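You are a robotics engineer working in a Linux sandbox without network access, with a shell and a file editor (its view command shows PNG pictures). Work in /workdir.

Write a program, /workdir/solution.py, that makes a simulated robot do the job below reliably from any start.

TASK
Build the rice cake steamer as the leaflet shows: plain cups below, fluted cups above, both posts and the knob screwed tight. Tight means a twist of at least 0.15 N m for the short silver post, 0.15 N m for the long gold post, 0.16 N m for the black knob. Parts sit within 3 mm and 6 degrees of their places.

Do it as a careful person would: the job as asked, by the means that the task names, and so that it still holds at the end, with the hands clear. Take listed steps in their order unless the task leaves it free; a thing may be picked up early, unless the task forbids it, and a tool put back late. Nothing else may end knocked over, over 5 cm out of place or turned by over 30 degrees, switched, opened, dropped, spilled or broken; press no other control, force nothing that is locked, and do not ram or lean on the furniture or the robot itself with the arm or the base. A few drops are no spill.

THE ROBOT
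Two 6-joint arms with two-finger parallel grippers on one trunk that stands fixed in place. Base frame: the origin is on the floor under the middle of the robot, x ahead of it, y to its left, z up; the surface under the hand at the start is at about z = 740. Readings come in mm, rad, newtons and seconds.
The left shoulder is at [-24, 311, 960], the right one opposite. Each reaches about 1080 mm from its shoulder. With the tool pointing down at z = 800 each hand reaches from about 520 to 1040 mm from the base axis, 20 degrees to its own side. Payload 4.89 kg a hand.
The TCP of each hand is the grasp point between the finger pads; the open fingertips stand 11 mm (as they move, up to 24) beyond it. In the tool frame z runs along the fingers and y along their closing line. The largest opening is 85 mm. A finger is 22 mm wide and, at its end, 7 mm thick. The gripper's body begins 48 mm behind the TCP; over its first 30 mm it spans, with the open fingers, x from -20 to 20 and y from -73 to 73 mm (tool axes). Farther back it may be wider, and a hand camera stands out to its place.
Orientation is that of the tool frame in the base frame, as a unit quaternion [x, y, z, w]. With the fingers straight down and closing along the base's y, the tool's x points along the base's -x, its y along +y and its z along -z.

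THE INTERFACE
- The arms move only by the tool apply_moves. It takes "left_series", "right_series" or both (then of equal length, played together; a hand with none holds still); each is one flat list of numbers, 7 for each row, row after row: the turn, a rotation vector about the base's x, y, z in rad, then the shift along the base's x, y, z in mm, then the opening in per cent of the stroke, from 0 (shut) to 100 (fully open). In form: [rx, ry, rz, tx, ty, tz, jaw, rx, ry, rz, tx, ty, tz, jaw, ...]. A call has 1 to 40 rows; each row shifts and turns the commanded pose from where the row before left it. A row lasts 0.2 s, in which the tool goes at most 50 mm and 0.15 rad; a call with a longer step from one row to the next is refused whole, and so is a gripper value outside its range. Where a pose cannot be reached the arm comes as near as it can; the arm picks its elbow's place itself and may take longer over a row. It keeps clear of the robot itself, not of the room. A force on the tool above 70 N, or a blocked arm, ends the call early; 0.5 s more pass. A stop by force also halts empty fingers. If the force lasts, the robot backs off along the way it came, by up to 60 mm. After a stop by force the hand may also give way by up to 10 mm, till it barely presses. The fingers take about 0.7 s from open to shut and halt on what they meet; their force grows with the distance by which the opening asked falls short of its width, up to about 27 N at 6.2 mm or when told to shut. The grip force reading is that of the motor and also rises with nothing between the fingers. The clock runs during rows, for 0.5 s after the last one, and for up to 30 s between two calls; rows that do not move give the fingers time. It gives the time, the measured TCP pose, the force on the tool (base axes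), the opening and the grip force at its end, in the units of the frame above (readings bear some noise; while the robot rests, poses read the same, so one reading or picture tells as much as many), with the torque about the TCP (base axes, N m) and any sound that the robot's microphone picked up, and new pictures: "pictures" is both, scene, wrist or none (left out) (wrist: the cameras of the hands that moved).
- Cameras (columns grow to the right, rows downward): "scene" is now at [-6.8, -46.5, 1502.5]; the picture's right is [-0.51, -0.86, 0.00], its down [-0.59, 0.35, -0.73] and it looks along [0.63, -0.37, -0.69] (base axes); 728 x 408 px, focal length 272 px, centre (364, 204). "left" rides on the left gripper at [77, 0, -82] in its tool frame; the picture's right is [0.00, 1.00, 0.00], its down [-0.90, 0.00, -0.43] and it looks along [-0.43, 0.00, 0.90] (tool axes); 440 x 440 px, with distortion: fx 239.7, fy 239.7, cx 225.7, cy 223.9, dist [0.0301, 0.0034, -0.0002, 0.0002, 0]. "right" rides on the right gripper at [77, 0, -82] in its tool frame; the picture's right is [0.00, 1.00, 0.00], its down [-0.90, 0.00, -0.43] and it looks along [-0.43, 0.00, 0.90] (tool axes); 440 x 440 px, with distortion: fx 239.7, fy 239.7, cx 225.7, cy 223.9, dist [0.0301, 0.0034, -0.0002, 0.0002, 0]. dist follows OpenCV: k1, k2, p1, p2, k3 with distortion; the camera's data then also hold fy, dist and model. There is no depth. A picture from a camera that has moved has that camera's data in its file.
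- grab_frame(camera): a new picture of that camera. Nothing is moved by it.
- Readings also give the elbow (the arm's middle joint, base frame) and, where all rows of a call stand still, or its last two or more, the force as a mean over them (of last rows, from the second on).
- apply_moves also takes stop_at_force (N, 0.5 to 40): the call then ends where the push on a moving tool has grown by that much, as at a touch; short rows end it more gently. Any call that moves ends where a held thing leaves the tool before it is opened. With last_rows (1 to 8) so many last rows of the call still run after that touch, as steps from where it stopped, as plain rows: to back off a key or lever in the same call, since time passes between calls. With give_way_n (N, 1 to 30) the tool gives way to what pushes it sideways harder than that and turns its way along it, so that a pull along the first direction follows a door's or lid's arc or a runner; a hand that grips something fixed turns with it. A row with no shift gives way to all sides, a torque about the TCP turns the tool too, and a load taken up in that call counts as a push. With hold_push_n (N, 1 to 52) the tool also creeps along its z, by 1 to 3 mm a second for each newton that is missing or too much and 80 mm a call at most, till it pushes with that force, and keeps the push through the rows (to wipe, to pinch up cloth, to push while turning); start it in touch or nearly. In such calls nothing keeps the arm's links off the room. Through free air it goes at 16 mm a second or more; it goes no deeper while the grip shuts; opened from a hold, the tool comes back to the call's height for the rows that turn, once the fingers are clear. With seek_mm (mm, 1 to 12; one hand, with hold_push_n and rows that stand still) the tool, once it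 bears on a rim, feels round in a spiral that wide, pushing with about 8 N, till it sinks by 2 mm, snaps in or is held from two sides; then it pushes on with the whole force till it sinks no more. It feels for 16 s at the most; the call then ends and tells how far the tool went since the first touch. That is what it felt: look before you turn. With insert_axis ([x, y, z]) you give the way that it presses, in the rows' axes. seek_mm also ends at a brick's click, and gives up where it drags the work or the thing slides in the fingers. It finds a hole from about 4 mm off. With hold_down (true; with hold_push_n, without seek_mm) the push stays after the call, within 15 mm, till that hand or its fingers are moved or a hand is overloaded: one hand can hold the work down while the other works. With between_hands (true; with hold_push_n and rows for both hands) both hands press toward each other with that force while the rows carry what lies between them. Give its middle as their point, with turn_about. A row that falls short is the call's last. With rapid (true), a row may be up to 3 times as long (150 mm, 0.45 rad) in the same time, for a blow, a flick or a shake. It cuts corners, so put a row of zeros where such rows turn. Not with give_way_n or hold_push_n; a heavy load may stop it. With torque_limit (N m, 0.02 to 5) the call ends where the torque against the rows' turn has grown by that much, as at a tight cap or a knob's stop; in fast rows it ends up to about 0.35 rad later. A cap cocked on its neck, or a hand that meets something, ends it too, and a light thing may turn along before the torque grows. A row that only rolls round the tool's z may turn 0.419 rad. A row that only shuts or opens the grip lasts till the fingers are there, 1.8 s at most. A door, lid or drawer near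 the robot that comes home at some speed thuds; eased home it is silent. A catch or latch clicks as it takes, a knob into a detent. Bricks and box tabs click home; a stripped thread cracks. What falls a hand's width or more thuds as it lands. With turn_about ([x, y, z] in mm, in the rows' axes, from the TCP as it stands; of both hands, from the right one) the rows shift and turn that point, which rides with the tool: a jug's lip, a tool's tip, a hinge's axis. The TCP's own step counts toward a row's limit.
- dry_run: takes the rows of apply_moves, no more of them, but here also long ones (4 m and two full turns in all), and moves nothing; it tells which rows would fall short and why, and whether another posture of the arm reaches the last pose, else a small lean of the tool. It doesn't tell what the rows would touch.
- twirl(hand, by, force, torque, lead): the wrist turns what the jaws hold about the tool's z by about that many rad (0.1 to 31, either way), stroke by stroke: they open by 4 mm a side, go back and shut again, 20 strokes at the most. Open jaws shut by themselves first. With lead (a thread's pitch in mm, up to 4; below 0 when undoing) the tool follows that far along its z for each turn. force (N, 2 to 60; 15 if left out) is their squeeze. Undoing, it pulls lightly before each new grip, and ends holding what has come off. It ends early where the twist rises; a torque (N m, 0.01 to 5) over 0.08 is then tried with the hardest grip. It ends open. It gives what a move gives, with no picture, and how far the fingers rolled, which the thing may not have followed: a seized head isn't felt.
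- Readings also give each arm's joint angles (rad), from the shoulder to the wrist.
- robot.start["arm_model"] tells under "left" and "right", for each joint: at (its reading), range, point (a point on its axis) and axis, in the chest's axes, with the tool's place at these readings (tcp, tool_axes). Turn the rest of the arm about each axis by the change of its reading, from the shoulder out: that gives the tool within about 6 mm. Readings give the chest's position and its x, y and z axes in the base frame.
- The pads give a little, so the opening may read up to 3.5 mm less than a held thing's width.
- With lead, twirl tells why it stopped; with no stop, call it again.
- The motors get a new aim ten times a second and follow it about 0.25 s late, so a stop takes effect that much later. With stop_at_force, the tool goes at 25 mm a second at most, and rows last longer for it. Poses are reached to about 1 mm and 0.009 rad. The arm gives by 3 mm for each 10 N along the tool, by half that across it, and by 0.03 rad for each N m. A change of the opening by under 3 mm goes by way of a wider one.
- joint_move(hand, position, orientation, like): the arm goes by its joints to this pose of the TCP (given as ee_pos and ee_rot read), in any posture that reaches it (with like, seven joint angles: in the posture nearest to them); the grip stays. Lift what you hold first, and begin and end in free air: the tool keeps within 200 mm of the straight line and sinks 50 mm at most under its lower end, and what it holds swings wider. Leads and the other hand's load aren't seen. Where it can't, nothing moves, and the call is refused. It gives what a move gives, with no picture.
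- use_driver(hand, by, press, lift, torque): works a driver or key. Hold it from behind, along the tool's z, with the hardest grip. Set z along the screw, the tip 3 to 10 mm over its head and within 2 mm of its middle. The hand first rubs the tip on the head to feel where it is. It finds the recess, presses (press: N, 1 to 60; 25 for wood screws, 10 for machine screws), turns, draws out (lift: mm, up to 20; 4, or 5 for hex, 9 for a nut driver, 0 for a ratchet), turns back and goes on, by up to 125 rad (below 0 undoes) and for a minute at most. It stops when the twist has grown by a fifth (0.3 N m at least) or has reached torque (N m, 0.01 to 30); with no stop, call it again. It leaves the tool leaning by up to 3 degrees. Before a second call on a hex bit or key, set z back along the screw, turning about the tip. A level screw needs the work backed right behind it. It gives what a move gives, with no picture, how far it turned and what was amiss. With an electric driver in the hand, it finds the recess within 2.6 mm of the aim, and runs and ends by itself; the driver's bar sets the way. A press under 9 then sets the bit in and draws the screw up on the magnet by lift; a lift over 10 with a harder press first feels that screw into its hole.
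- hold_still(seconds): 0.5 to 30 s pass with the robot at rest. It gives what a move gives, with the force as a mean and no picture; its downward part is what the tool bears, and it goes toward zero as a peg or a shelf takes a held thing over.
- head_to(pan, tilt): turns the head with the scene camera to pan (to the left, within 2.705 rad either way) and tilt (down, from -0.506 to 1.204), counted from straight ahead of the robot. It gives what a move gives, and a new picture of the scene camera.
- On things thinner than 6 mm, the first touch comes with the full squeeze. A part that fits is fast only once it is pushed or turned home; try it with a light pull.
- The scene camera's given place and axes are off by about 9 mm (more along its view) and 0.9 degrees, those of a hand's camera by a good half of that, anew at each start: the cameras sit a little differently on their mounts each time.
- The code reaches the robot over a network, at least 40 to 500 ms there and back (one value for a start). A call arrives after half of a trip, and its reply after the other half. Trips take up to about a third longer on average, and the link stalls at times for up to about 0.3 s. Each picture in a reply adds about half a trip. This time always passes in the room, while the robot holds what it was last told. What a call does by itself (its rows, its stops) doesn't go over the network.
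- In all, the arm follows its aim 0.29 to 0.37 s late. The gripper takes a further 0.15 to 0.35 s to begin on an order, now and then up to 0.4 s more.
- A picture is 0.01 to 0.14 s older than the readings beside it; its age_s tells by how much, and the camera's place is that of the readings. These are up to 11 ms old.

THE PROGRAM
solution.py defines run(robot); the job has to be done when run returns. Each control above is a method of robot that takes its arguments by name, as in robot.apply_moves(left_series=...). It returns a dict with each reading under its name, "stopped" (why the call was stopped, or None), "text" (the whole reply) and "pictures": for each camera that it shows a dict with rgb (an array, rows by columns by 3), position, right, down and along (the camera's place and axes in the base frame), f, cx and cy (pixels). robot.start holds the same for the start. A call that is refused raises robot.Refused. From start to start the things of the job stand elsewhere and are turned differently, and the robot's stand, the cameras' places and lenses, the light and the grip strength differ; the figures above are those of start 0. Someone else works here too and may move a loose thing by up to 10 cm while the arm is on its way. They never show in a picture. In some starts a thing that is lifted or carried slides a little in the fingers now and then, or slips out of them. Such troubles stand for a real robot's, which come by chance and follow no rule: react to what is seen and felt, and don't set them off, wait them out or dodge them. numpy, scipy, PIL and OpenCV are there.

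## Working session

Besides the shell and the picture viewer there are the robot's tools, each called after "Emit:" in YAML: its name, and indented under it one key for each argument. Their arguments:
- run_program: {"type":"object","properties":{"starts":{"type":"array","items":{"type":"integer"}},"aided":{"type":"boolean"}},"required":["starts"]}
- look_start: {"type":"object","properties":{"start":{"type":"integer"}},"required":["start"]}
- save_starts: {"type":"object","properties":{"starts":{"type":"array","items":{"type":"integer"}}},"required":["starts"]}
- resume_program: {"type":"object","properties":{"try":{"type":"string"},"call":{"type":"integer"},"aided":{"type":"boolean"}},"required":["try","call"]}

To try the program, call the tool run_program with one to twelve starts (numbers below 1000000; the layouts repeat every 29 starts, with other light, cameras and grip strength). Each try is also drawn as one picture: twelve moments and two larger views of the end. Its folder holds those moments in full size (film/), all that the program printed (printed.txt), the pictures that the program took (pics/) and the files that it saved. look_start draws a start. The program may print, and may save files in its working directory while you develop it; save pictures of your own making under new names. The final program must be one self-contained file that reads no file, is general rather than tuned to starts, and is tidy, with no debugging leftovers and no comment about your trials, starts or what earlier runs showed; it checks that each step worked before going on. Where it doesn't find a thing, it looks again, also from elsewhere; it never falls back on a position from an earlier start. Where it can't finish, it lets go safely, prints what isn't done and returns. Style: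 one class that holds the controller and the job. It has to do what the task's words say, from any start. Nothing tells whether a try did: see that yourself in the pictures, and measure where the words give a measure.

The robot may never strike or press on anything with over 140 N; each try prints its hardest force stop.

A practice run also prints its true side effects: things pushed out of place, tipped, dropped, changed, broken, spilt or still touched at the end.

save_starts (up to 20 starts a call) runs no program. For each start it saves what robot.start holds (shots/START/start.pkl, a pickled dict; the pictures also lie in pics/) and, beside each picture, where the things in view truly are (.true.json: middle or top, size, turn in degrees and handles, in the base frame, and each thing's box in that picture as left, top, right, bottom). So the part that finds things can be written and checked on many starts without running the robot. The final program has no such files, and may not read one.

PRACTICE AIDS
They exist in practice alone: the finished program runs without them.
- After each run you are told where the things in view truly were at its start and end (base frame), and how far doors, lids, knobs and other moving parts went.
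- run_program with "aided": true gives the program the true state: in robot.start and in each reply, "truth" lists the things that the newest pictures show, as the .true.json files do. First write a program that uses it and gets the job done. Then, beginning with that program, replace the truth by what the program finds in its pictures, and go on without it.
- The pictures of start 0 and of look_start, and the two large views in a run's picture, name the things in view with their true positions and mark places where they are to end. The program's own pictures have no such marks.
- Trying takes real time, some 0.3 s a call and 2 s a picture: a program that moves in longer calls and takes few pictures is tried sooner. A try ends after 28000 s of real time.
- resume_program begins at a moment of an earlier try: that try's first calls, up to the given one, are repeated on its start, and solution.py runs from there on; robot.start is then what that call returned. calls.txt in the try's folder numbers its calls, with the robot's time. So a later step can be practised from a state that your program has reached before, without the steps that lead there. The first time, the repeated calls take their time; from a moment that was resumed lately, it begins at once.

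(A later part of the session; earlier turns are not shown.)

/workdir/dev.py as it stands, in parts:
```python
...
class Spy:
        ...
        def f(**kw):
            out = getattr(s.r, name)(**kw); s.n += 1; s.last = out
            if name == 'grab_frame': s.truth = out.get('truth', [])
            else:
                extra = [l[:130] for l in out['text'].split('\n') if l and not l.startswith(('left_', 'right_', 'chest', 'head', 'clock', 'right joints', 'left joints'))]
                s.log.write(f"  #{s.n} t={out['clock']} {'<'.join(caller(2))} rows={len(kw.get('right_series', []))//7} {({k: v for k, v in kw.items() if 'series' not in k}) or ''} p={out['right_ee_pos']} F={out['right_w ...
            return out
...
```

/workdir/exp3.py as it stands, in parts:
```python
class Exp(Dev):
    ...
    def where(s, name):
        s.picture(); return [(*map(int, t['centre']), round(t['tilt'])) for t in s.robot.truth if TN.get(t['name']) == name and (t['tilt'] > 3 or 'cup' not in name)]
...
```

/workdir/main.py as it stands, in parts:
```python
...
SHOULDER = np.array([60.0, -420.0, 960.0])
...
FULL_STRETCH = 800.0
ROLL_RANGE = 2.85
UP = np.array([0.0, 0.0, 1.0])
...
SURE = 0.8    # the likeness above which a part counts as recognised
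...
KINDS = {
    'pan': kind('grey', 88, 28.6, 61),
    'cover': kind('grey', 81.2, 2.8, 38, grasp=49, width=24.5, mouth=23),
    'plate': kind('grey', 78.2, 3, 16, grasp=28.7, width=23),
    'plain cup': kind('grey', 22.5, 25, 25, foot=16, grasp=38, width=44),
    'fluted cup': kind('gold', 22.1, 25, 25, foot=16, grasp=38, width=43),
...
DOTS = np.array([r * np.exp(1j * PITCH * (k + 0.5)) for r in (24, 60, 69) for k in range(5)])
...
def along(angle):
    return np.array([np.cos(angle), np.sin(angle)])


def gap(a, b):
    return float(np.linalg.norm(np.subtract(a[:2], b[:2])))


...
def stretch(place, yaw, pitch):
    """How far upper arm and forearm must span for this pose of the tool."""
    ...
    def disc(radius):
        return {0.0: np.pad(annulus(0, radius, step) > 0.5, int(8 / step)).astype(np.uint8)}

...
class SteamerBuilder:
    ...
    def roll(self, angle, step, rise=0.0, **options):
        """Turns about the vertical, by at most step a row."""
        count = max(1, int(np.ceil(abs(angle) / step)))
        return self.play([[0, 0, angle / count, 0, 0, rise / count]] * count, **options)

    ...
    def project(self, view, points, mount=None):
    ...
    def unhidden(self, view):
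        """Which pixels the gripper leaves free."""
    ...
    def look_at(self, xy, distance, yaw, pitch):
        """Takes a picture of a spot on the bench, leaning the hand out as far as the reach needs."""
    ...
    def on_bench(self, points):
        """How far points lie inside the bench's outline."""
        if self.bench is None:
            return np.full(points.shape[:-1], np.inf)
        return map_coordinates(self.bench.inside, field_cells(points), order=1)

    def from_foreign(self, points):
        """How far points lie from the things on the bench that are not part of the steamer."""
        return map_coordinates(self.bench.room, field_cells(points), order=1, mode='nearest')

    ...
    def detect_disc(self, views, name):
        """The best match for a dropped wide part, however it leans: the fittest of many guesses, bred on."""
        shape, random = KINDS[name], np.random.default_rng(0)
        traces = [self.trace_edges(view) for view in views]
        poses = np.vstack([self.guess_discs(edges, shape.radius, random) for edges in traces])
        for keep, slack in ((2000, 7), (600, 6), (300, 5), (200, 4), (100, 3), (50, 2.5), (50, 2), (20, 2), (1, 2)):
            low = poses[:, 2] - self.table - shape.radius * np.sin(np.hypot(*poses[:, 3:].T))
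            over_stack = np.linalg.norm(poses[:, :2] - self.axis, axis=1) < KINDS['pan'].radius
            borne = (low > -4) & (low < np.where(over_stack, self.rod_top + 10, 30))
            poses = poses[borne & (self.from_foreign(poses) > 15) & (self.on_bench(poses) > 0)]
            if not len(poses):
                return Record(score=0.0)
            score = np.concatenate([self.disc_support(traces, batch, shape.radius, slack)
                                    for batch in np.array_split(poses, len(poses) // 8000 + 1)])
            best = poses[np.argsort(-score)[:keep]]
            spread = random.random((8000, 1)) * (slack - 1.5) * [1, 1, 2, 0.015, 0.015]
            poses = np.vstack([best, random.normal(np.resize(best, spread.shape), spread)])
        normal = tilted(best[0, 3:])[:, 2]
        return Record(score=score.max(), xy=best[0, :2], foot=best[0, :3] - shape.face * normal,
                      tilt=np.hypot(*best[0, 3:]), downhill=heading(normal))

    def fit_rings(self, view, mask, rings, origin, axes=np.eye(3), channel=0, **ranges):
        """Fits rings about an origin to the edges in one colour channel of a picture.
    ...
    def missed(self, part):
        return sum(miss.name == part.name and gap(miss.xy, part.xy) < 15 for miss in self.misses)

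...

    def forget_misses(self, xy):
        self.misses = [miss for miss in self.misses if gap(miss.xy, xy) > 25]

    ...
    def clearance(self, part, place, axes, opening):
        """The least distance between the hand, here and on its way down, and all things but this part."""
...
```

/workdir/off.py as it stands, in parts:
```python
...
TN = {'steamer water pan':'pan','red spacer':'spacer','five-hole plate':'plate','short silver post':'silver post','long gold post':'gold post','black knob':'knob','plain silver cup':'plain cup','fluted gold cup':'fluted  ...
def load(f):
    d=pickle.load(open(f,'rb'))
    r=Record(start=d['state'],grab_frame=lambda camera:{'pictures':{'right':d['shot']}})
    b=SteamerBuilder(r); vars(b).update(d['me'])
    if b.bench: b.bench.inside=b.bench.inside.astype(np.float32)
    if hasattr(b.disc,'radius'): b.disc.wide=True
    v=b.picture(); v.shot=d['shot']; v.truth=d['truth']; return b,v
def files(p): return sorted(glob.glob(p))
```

View /workdir/runs/034_start2/film.png

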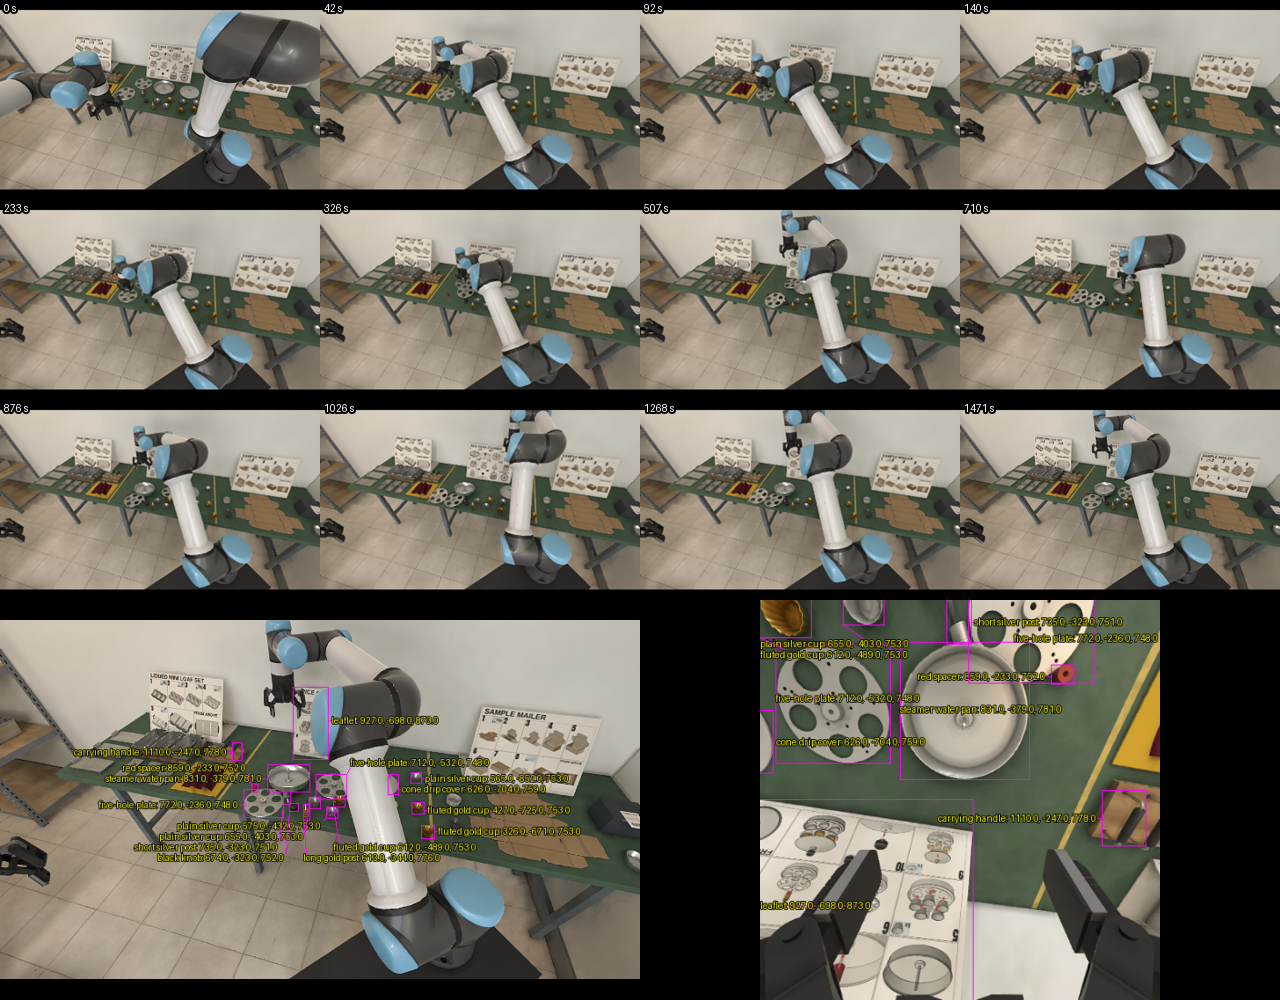

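```bash
cd /workdir && cat off.py tdisc.py | head -70; ls runs/034_start2/v01[12]* runs/034_start2/v0{28,29,30}*
```

```text
import pickle,glob,copy,sys,numpy as np,cv2
import main as m
from main import *
np.set_printoptions(precision=2,suppress=True,linewidth=190)
TN = {'steamer water pan':'pan','red spacer':'spacer','five-hole plate':'plate','short silver post':'silver post','long gold post':'gold post','black knob':'knob','plain silver cup':'plain cup','fluted gold cup':'fluted cup','cone drip cover':'cover'}
def load(f):
    d=pickle.load(open(f,'rb'))
    r=Record(start=d['state'],grab_frame=lambda camera:{'pictures':{'right':d['shot']}})
    b=SteamerBuilder(r); vars(b).update(d['me'])
    if b.bench: b.bench.inside=b.bench.inside.astype(np.float32)
    if hasattr(b.disc,'radius'): b.disc.wide=True
    v=b.picture(); v.shot=d['shot']; v.truth=d['truth']; return b,v
def files(p): return sorted(glob.glob(p))
from off import *
import time
def rim_points(poses, radius, count):
    axes = Rotation.from_rotvec(np.c_[poses[:, 3:], np.zeros(len(poses))]).as_matrix()
    return poses[:, None, :3] + circle(radius, 0, count) @ axes.transpose(0, 2, 1)
class B(SteamerBuilder):
    def edges(self, view):
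        """The lone edges in a picture, but for the rims of the wide parts whose places are known."""
        light = 100 * np.log(cv2.GaussianBlur(view.rgb, (0, 0), 1.0) + 15)
        dx, dy = (cv2.Sobel(light, cv2.CV_32F, *order) for order in ((1, 0), (0, 1)))
        free = np.pad(self.unhidden(view)[1:-1, 1:-1], 1)
        edge = cv2.Canny(dx.astype(np.int16), dy.astype(np.int16), 14, 28, L2gradient=True) * free
        edge *= cv2.blur(edge, (15, 15)) < DENS
        rims = [(self.axis, KINDS['pan'].radius, KINDS['pan'].face)]
        rims += [(self.axis, KINDS['plate'].radius, height) for height in self.tiers]
        rims += [(p.xy, KINDS[p.name].radius, KINDS[p.name].face) for p in self.parts if KINDS[p.name].wide and p.score > SURE and not self.missed(p)]
        for xy, radius, height in rims:
            pixels = self.project(view, circle(radius, height) + np.append(xy, self.table))
            cv2.polylines(edge, [np.round(pixels).astype(np.int32)], True, 0, 4)
        distance, nearest = distance_transform_edt(edge == 0, return_indices=True)
        across = np.angle(np.sum((dx + 1j * dy) ** 2, -1)) / 2
        return Record(view=view, free=free, distance=distance, across=across[tuple(nearest)])

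    def rim_support(self, maps, poses, radius, count, slack):
        points, support, seen = rim_points(poses, radius, count), 0.0, 0.0
        normal = Rotation.from_rotvec(np.c_[poses[:, 3:], np.zeros(len(poses))]).apply(UP)
        for edges in maps:
            sight = self.camera(edges.view)[0] - poses[:, :3]
            facing = ramp(np.sum(sight * normal, 1) / np.linalg.norm(sight, axis=1), 0.1, 0.5)
            pixels = self.project(edges.view, points)
            way = np.roll(pixels, 1, 1) - np.roll(pixels, -1, 1)
            at = tuple(np.clip(np.round(pixels[..., k]).astype(int), 0, edges.free.shape[1 - k] - 1) for k in (1, 0))
            astray = np.abs(np.cos(np.arctan2(way[..., 1], way[..., 0]) - edges.across[at]))
            grey = self.sample(edges.view.colours['grey'], 0.3 * pixels + 0.7 * pixels.mean(1, keepdims=True)).mean(1)
            support += facing * grey * (edges.free[at] * ramp(edges.distance[at], slack, 0.5) * ramp(astray, 0.4, 0.2)).mean(1)
            seen += facing * edges.free[at].mean(1)
        return support / (seen + 0.5)

    def guess_poses(self, edges, radius, random, count):
        rows, columns = random.choice(np.argwhere(edges.distance == 0), count).T
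        lens, axes = self.camera(edges.view)
        flat = (np.c_[columns, rows] - edges.view.centre) / edges.view.focal
        ray, across = np.c_[flat, np.ones(count)] @ axes.T, along(edges.across[rows, columns]).T
        point = lens + ray * ((self.table + 200 * random.random(count) ** 2 - lens[2]) / ray[:, 2])[:, None]
        tilt = (1.3 * random.random(count) * along(2 * np.pi * random.random(count))).T
        normal = Rotation.from_rotvec(np.c_[tilt, np.zeros(count)]).apply(UP)
        inward = np.cross(normal, np.cross(normal, np.c_[across, -np.sum(across * flat, 1)] @ axes.T))
        inward *= (radius * random.choice([-1, 1], count) / np.linalg.norm(inward, axis=1))[:, None]
        return np.c_[point + inward, tilt]

    def find_disc(self, views, name, seed=0, N=200000):
        shape, random = KINDS[name], np.random.default_rng(seed)
        maps = [self.edges(view) for view in views]
        poses = np.vstack([self.guess_poses(edges, shape.radius, random, N) for edges in maps])
        for keep, slack in ((2000, 7), (600, 6), (300, 5), (200, 4), (100, 3), (50, 2.5), (50, 2), (20, 2), (1, 2)):
            low = poses[:, 2] - shape.radius * np.sin(np.hypot(*poses[:, 3:].T)) - self.table
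            borne = (low < 30) | (np.linalg.norm(poses[:, :2] - self.axis, axis=1) < 90) & (low < self.rod_top)
runs/034_start2/v0112_move.pkl
runs/034_start2/v0114_withdraw.pkl
runs/034_start2/v0117_look_at.pkl
runs/034_start2/v0119_look_at.pkl
runs/034_start2/v0121_look_at.pkl
runs/034_start2/v0281_look_at.pkl
runs/034_start2/v0283_look_at.pkl
runs/034_start2/v0285_look_at.pkl
runs/034_start2/v0287_look_at.pkl
runs/034_start2/v0289_look_at.pkl
runs/034_start2/v0291_look_at.pkl
runs/034_start2/v0293_look_at.pkl
runs/034_start2/v0295_look_at.pkl
runs/034_start2/v0297_look_at.pkl
runs/034_start2/v0304_look_at.pkl
runs/034_start2/v0306_look_at.pkl
runs/034_start2/v0308_look_at.pkl
```

```bash
cd /workdir && python - <<'EOF'
s = open('main.py').read()
def rep(a, b):
    global s
    assert s.count(a) == 1, (a, s.count(a))
    s = s.replace(a, b)
rep('''            over_stack = np.linalg.norm(poses[:, :2] - self.axis, axis=1) < KINDS['pan'].radius
            borne = (low > -4) & (low < np.where(over_stack, self.rod_top + 10, 30))
            poses = poses[borne & (self.from_foreign(poses) > 15) & (self.on_bench(poses) > 0)]
''', '''            off_rod = np.linalg.norm(poses[:, :2] - self.axis, axis=1)
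            borne = (low > -4) & (low < np.where(off_rod < KINDS['pan'].radius, self.rod_top + 10, 30))
            built_in = (off_rod < 30) & (poses[:, 2] < self.table + max([KINDS['pan'].face, *self.tiers]) + 4)
            poses = poses[borne & ~built_in & (self.from_foreign(poses) > 15) & (self.on_bench(poses) > 0)]
''')
open('main.py', 'w').write(s)
EOF
cat > tdisc2.py <<'EOF'
from off import *
import re
from multiprocessing import Pool
def job(a):
    run,n,name,line=a
    fs=[f for f in files(run+'/v*_look_at.pkl') if n-10<=int(f.split('/v')[-1][:4])<=n]
    ks=[int(f.split('/v')[-1][:4]) for f in fs]
    prev=[int(l.split()[0]) for l in open(run+'/log.txt') if ' DISC ' in l and int(l.split()[0])<n]
    survey=len(fs)==6 and not (prev and prev[-1]>=n-10)
    if not survey: fs=fs[-3:]
    L=[load(f) for f in fs]; b=L[-1][0]; views=[v for _,v in L]
    r=b.detect_disc(views,name); sh=KINDS[name]
    c=r.foot+sh.top/2*np.append(np.sin(r.tilt)*along(r.downhill),np.cos(r.tilt))
    T=[t for v in views for t in v.truth if TN.get(t['name'])==name]
    t=min(T,key=lambda t:np.linalg.norm(c-t['centre']))
    return f"{run[5:]} {n} {name} {'S' if survey else ''} score {r.score:.2f} (was {line.split()[3]}) err {np.linalg.norm(c-t['centre']):.0f} tilt {np.degrees(r.tilt):.0f}/{t['tilt']} R {gap(c,b.axis):.0f} z {c[2]:.0f}"
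jobs=[(run,int(l.split()[0]),l.split()[2],l) for run in sys.argv[1:] for l in open(run+'/log.txt') if ' DISC ' in l]
jobs=[j for j in jobs if not (j[0].endswith('034_start2') and j[1]>310)]
cv2.setNumThreads(1)
with Pool(4) as p:
    for o in p.imap(job,jobs): print(o)
EOF
nproc; time OMP_NUM_THREADS=1 python tdisc2.py runs/034_start2 runs/034_start21 runs/033_*
```

```text
2
034_start2 61 plate  score 0.60 (was 0.60) err 3 tilt 3/3 R 46 z 779
034_start2 91 plate  score 0.58 (was 0.58) err 3 tilt 20/20 R 92 z 777
034_start2 121 plate  score 0.48 (was 0.50) err 3 tilt 10/11 R 159 z 764
034_start2 159 plate  score 0.57 (was 0.56) err 2 tilt 20/20 R 152 z 775
034_start2 165 plate  score 0.59 (was 0.58) err 1 tilt 19/20 R 152 z 774
034_start2 244 plate S score 0.60 (was 0.60) err 3 tilt 13/14 R 123 z 766
034_start2 250 plate  score 0.67 (was 0.67) err 2 tilt 14/14 R 121 z 769
034_start2 291 plate S score 0.41 (was 0.43) err 6 tilt 11/10 R 383 z 767
034_start2 297 plate  score 0.51 (was 0.53) err 4 tilt 7/8 R 274 z 762
034_start2 308 plate  score 0.47 (was 0.47) err 3 tilt 7/8 R 275 z 759
034_start21 61 plate  score 0.55 (was 0.55) err 2 tilt 19/19 R 95 z 773
034_start21 91 plate  score 0.63 (was 0.63) err 3 tilt 18/18 R 100 z 773
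034_start21 121 plate  score 0.57 (was 0.57) err 2 tilt 15/16 R 112 z 769
034_start21 355 plate  score 0.59 (was 0.59) err 2 tilt 29/30 R 62 z 795
034_start21 402 plate  score 0.62 (was 0.62) err 2 tilt 19/20 R 123 z 775
034_start21 408 plate  score 0.63 (was 0.63) err 1 tilt 19/20 R 124 z 775
034_start21 455 plate  score 0.63 (was 0.63) err 3 tilt 9/10 R 130 z 785
034_start21 461 plate  score 0.62 (was 0.62) err 2 tilt 9/10 R 131 z 785
034_start21 672 cover  score 0.56 (was 0.55) err 2 tilt 42/44 R 106 z 809
034_start21 693 cover S score 0.39 (was 0.38) err 1 tilt 42/44 R 111 z 809
034_start21 699 cover  score 0.49 (was 0.48) err 2 tilt 45/44 R 112 z 807
034_start21 729 cover  score 0.52 (was 0.52) err 3 tilt 40/42 R 119 z 810
034_start21 778 cover  score 0.55 (was 0.55) err 2 tilt 33/33 R 146 z 802
034_start21 784 cover  score 0.55 (was 0.55) err 4 tilt 28/33 R 145 z 804
033_start2 61 plate  score 0.65 (was 0.65) err 3 tilt 3/3 R 45 z 780
033_start2 91 plate  score 0.80 (was 0.80) err 3 tilt 2/0 R 303 z 750
033_start2 114 plate  score 0.57 (was 0.57) err 2 tilt 15/16 R 111 z 770
033_start2 325 plate  score 0.64 (was 0.64) err 2 tilt 12/13 R 150 z 766
033_start2 331 plate  score 0.64 (was 0.64) err 3 tilt 13/13 R 151 z 769
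033_start2 361 plate  score 0.69 (was 0.69) err 3 tilt 18/20 R 115 z 776
033_start2 391 plate  score 0.63 (was 0.63) err 3 tilt 21/21 R 101 z 779
033_start2 581 cover  score 0.79 (was 0.79) err 3 tilt 1/0 R 214 z 762
033_start2 604 cover  score 0.63 (was 0.63) err 3 tilt 42/43 R 113 z 810
033_start2 636 cover  score 0.58 (was 0.58) err 4 tilt 40/40 R 127 z 809
033_start21 59 plate  score 0.64 (was 0.64) err 1 tilt 0/0 R 52 z 778
033_start21 89 plate  score 0.57 (was 0.57) err 2 tilt 2/3 R 81 z 778
033_start21 119 plate  score 0.60 (was 0.60) err 2 tilt 2/3 R 81 z 778
033_start21 334 plate  score 0.58 (was 0.58) err 2 tilt 9/10 R 109 z 788
033_start21 364 plate  score 0.57 (was 0.57) err 2 tilt 1/0 R 174 z 748
033_start21 387 plate  score 0.63 (was 0.64) err 2 tilt 20/21 R 112 z 776
033_start21 408 plate S score 0.60 (was 0.60) err 1 tilt 19/20 R 114 z 772
033_start21 414 plate  score 0.64 (was 0.64) err 3 tilt 20/20 R 115 z 776
033_start21 638 cover  score 0.77 (was 0.77) err 2 tilt 1/0 R 236 z 761
033_start21 661 cover  score 0.57 (was 0.57) err 1 tilt 40/39 R 129 z 806
033_start21 693 cover  score 0.64 (was 0.64) err 2 tilt 40/40 R 125 z 807
033_start9 73 plate  score 0.57 (was 0.57) err 2 tilt 17/17 R 107 z 772
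033_start9 103 plate  score 0.54 (was 0.54) err 3 tilt 19/20 R 137 z 778
033_start9 109 plate  score 0.59 (was 0.59) err 2 tilt 18/20 R 138 z 778
033_start9 139 plate  score 0.54 (was 0.55) err 3 tilt 3/2 R 165 z 752
033_start9 405 plate S score 0.55 (was 0.55) err 1 tilt 19/19 R 145 z 774
033_start9 411 plate  score 0.58 (was 0.58) err 3 tilt 15/19 R 144 z 775
033_start9 439 plate  score 0.68 (was 0.68) err 1 tilt 19/20 R 134 z 774
033_start9 445 plate  score 0.66 (was 0.66) err 1 tilt 18/20 R 134 z 774
033_start9 475 plate  score 0.69 (was 0.69) err 3 tilt 17/19 R 132 z 774
033_start9 481 plate  score 0.64 (was 0.64) err 1 tilt 18/19 R 134 z 773
033_start9 511 plate  score 0.62 (was 0.62) err 3 tilt 13/14 R 145 z 768
033_start9 517 plate  score 0.68 (was 0.68) err 2 tilt 13/14 R 146 z 768
033_start9 747 cover  score 0.58 (was 0.58) err 3 tilt 40/41 R 124 z 809
033_start9 779 cover  score 0.56 (was 0.56) err 3 tilt 45/45 R 110 z 811
033_start9 811 cover  score 0.57 (was 0.57) err 2 tilt 39/41 R 123 z 807
real	1m4.136s
user	2m2.771s
sys	0m2.207s
```

```bash
cd /workdir && awk 'length > 120 {print FNR": "$0}' main.py; python - <<'EOF'
import ast,re
s=open('/workdir/main.py').read(); t=ast.parse(s)
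names=[n.name for n in ast.walk(t) if isinstance(n,ast.FunctionDef)]
names+=[x.id for n in t.body if isinstance(n,ast.Assign) for tt in n.targets for x in ast.walk(tt) if isinstance(x,ast.Name)]
names+=[a.asname or a.name for n in t.body if isinstance(n,(ast.Import,ast.ImportFrom)) for a in n.names]
print('unused',[n for n in names if len(re.findall(r'\b'+n+r'\b',s))<2])
for f in ast.walk(t):
    if isinstance(f,ast.FunctionDef):
        st={x.id for x in ast.walk(f) if isinstance(x,ast.Name) and isinstance(x.ctx,ast.Store)}|{a.arg for a in f.args.args}
        ld={x.id for x in ast.walk(f) if isinstance(x,ast.Name) and isinstance(x.ctx,ast.Load)}
        if st-ld-{'_'}: print(f.name,st-ld-{'_'})
at=set(re.findall(r'self\.(\w+)',s)); print([a for a in at if len(re.findall(r'\b'+a+r'\b',s))<3 and 'def '+a not in s])
EOF
```

```text
285:             self.state = self.robot.apply_moves(right_series=[float(v) for row in batch for v in (*row, jaw)], **options)
308:         rows = np.maximum(np.linalg.norm(steps[:, :3], axis=1) / 30, np.linalg.norm(steps[:, 3:], axis=1) / 0.085).cumsum()
348:             things = [(np.linalg.norm(spots - p.xy, axis=1) - KINDS[p.name].radius, KINDS[p.name].top) for p in self.parts]
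405:         pad = [(12, half - 0.5, tip + 1), (12, half + 10, tip + 1), (12, half - 0.5, tip - 40), (15, half + 20, tip - 36)]
498:             for i, j in np.argwhere((score == maximum_filter(score, 9)) & (score > (0.55 if KINDS[name].wide else 0.68))):
515:                 inside, outside = (step * cv2.distanceTransform(image, cv2.DIST_L2, 5) for image in (outline, 1 - outline))
758:         return [self.look_at(SHOULDER[:2] + reach * along(angle), 400, angle + 2 * twist, -0.15) for reach, angle in spots]
770:         self.bench = Record(inside=4 * cv2.distanceTransform(outline, cv2.DIST_L2, 5), spots=grid[..., :2].reshape(-1, 2))
863:                 value = min(room, 14) + min(room - 3, 0) * 10 - (30 - 10 * pitch if pitch else 3 * abs(yaw - self.facing))
924:         found = self.fit_rings(view, self.unhidden(view), rings, origin, axes, channel, x=2, z=4, tilt_x=0.13, tilt_y=0.13)
996:             if abs(yaw - neutral) > 2.8 or stretch(place + 60 * UP, yaw, pitch) > FULL_STRETCH or pitch and gap(wrist, SHOULDER) < 310:
1007:             merit = min(self.clearance(None, place, axes, opening), np.linalg.norm(self.axis) + 125 - gap(wrist, [0, 0]), 8)
1113:                 part = min(known, key=lambda p: gap(p.xy, SHOULDER) + 1000 * self.missed(p) + 1000 * (p.score < SURE) * (2 - p.score))
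1143:             found = self.fit_rings(view, mask, [(self.disc.radius, self.disc.face, 1)], np.append(self.axis, self.table),
1303:                 hindered = bool(self.roll(-min(ROLL_RANGE - wrist, run - 0.4 - turned), 0.3, hold_push_n=5, torque_limit=0.14))
1335:         spots = (DOTS * np.exp(1j * turns)[:, None])[..., None] + np.append(0, 4.2 * np.exp(1j * np.arange(8) * np.pi / 4))
1336:         points = np.stack([spots.real, spots.imag, np.full(spots.shape, self.tiers[-1])], -1) + np.append(self.axis, self.table)
unused ['__init__']
[]
```

```bash
cd /workdir && cp main.py main_v9.py && python - <<'EOF'
s = open('main.py').read()
def rep(a, b):
    global s
    assert s.count(a) == 1, (a, s.count(a))
    s = s.replace(a, b)
rep('''            self.state = self.robot.apply_moves(right_series=[float(v) for row in batch for v in (*row, jaw)], **options)
''', '''            series = [float(value) for row in batch for value in (*row, jaw)]
            self.state = self.robot.apply_moves(right_series=series, **options)
''')
rep('''        rows = np.maximum(np.linalg.norm(steps[:, :3], axis=1) / 30, np.linalg.norm(steps[:, 3:], axis=1) / 0.085).cumsum()
''', '''        shifts, turns = np.linalg.norm(steps[:, :3], axis=1), np.linalg.norm(steps[:, 3:], axis=1)
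        rows = np.maximum(shifts / 30, turns / 0.085).cumsum()
''')
rep('''            things = [(np.linalg.norm(spots - p.xy, axis=1) - KINDS[p.name].radius, KINDS[p.name].top) for p in self.parts]
''', '''            things = [(np.linalg.norm(spots - part.xy, axis=1) - KINDS[part.name].radius, KINDS[part.name].top)
                      for part in self.parts]
''')
rep('''        pad = [(12, half - 0.5, tip + 1), (12, half + 10, tip + 1), (12, half - 0.5, tip - 40), (15, half + 20, tip - 36)]
''', '''        pad = [(12, half - 0.5, tip + 1), (12, half + 10, tip + 1),
               (12, half - 0.5, tip - 40), (15, half + 20, tip - 36)]
''')
rep('''            for i, j in np.argwhere((score == maximum_filter(score, 9)) & (score > (0.55 if KINDS[name].wide else 0.68))):
''', '''            least = 0.55 if KINDS[name].wide else 0.68
            for i, j in np.argwhere((score == maximum_filter(score, 9)) & (score > least)):
''')
rep('''                inside, outside = (step * cv2.distanceTransform(image, cv2.DIST_L2, 5) for image in (outline, 1 - outline))
''', '''                inside, outside = (step * cv2.distanceTransform(image, cv2.DIST_L2, 5)
                                   for image in (outline, 1 - outline))
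''')
rep('''        return [self.look_at(SHOULDER[:2] + reach * along(angle), 400, angle + 2 * twist, -0.15) for reach, angle in spots]
''', '''        return [self.look_at(SHOULDER[:2] + reach * along(angle), 400, angle + 2 * twist, -0.15)
                for reach, angle in spots]
''')
rep('''        self.bench = Record(inside=4 * cv2.distanceTransform(outline, cv2.DIST_L2, 5), spots=grid[..., :2].reshape(-1, 2))
''', '''        self.bench = Record(inside=4 * cv2.distanceTransform(outline, cv2.DIST_L2, 5),
                            spots=grid[..., :2].reshape(-1, 2))
''')
rep('''                value = min(room, 14) + min(room - 3, 0) * 10 - (30 - 10 * pitch if pitch else 3 * abs(yaw - self.facing))
''', '''                value = min(room, 14) + min(room - 3, 0) * 10
                value -= 30 - 10 * pitch if pitch else 3 * abs(yaw - self.facing)
''')
rep('''        found = self.fit_rings(view, self.unhidden(view), rings, origin, axes, channel, x=2, z=4, tilt_x=0.13, tilt_y=0.13)
''', '''        found = self.fit_rings(view, self.unhidden(view), rings, origin, axes, channel,
                               x=2, z=4, tilt_x=0.13, tilt_y=0.13)
''')
rep('''            if abs(yaw - neutral) > 2.8 or stretch(place + 60 * UP, yaw, pitch) > FULL_STRETCH or pitch and gap(wrist, SHOULDER) < 310:
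''', '''            cramped = pitch and gap(wrist, SHOULDER) < 310
            if cramped or abs(yaw - neutral) > 2.8 or stretch(place + 60 * UP, yaw, pitch) > FULL_STRETCH:
''')
rep('''            merit = min(self.clearance(None, place, axes, opening), np.linalg.norm(self.axis) + 125 - gap(wrist, [0, 0]), 8)
''', '''            before_leaflet = np.linalg.norm(self.axis) + 125 - gap(wrist, [0, 0])
            merit = min(self.clearance(None, place, axes, opening), before_leaflet, 8)
''')
rep('''                part = min(known, key=lambda p: gap(p.xy, SHOULDER) + 1000 * self.missed(p) + 1000 * (p.score < SURE) * (2 - p.score))
''', '''                part = min(known, key=self.rank)
''')
rep('''    def forget_misses(self, xy):
''', '''    def rank(self, part):
        """Near parts come first, those that were missed or are in doubt last."""
        return gap(part.xy, SHOULDER) / 1000 + self.missed(part) + (part.score < SURE) * (2 - part.score)

    def forget_misses(self, xy):
''')
rep('''            found = self.fit_rings(view, mask, [(self.disc.radius, self.disc.face, 1)], np.append(self.axis, self.table),
                                   x=9, y=9, grow=0.7)
''', '''            found = self.fit_rings(view, mask, [(self.disc.radius, self.disc.face, 1)],
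                                   np.append(self.axis, self.table), x=9, y=9, grow=0.7)
''')
rep('''                hindered = bool(self.roll(-min(ROLL_RANGE - wrist, run - 0.4 - turned), 0.3, hold_push_n=5, torque_limit=0.14))
''', '''                stroke = min(ROLL_RANGE - wrist, run - 0.4 - turned)
                hindered = bool(self.roll(-stroke, 0.3, hold_push_n=5, torque_limit=0.14))
''')
rep('''        spots = (DOTS * np.exp(1j * turns)[:, None])[..., None] + np.append(0, 4.2 * np.exp(1j * np.arange(8) * np.pi / 4))
        points = np.stack([spots.real, spots.imag, np.full(spots.shape, self.tiers[-1])], -1) + np.append(self.axis, self.table)
        pixels = self.project(view, points).reshape(len(turns), -1, 2)
''', '''        middle_and_ring = np.append(0, 4.2 * np.exp(1j * np.arange(8) * np.pi / 4))
        spots = (DOTS * np.exp(1j * turns)[:, None])[..., None] + middle_and_ring
        points = np.stack([spots.real, spots.imag, np.full(spots.shape, self.tiers[-1])], -1)
        pixels = self.project(view, points + np.append(self.axis, self.table)).reshape(len(turns), -1, 2)
''')
open('main.py', 'w').write(s)
EOF
awk 'length > 120 {print FNR": "$0}' main.py; python -c "import main" && cp main.py solution.py
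```

```text
(no output)
```

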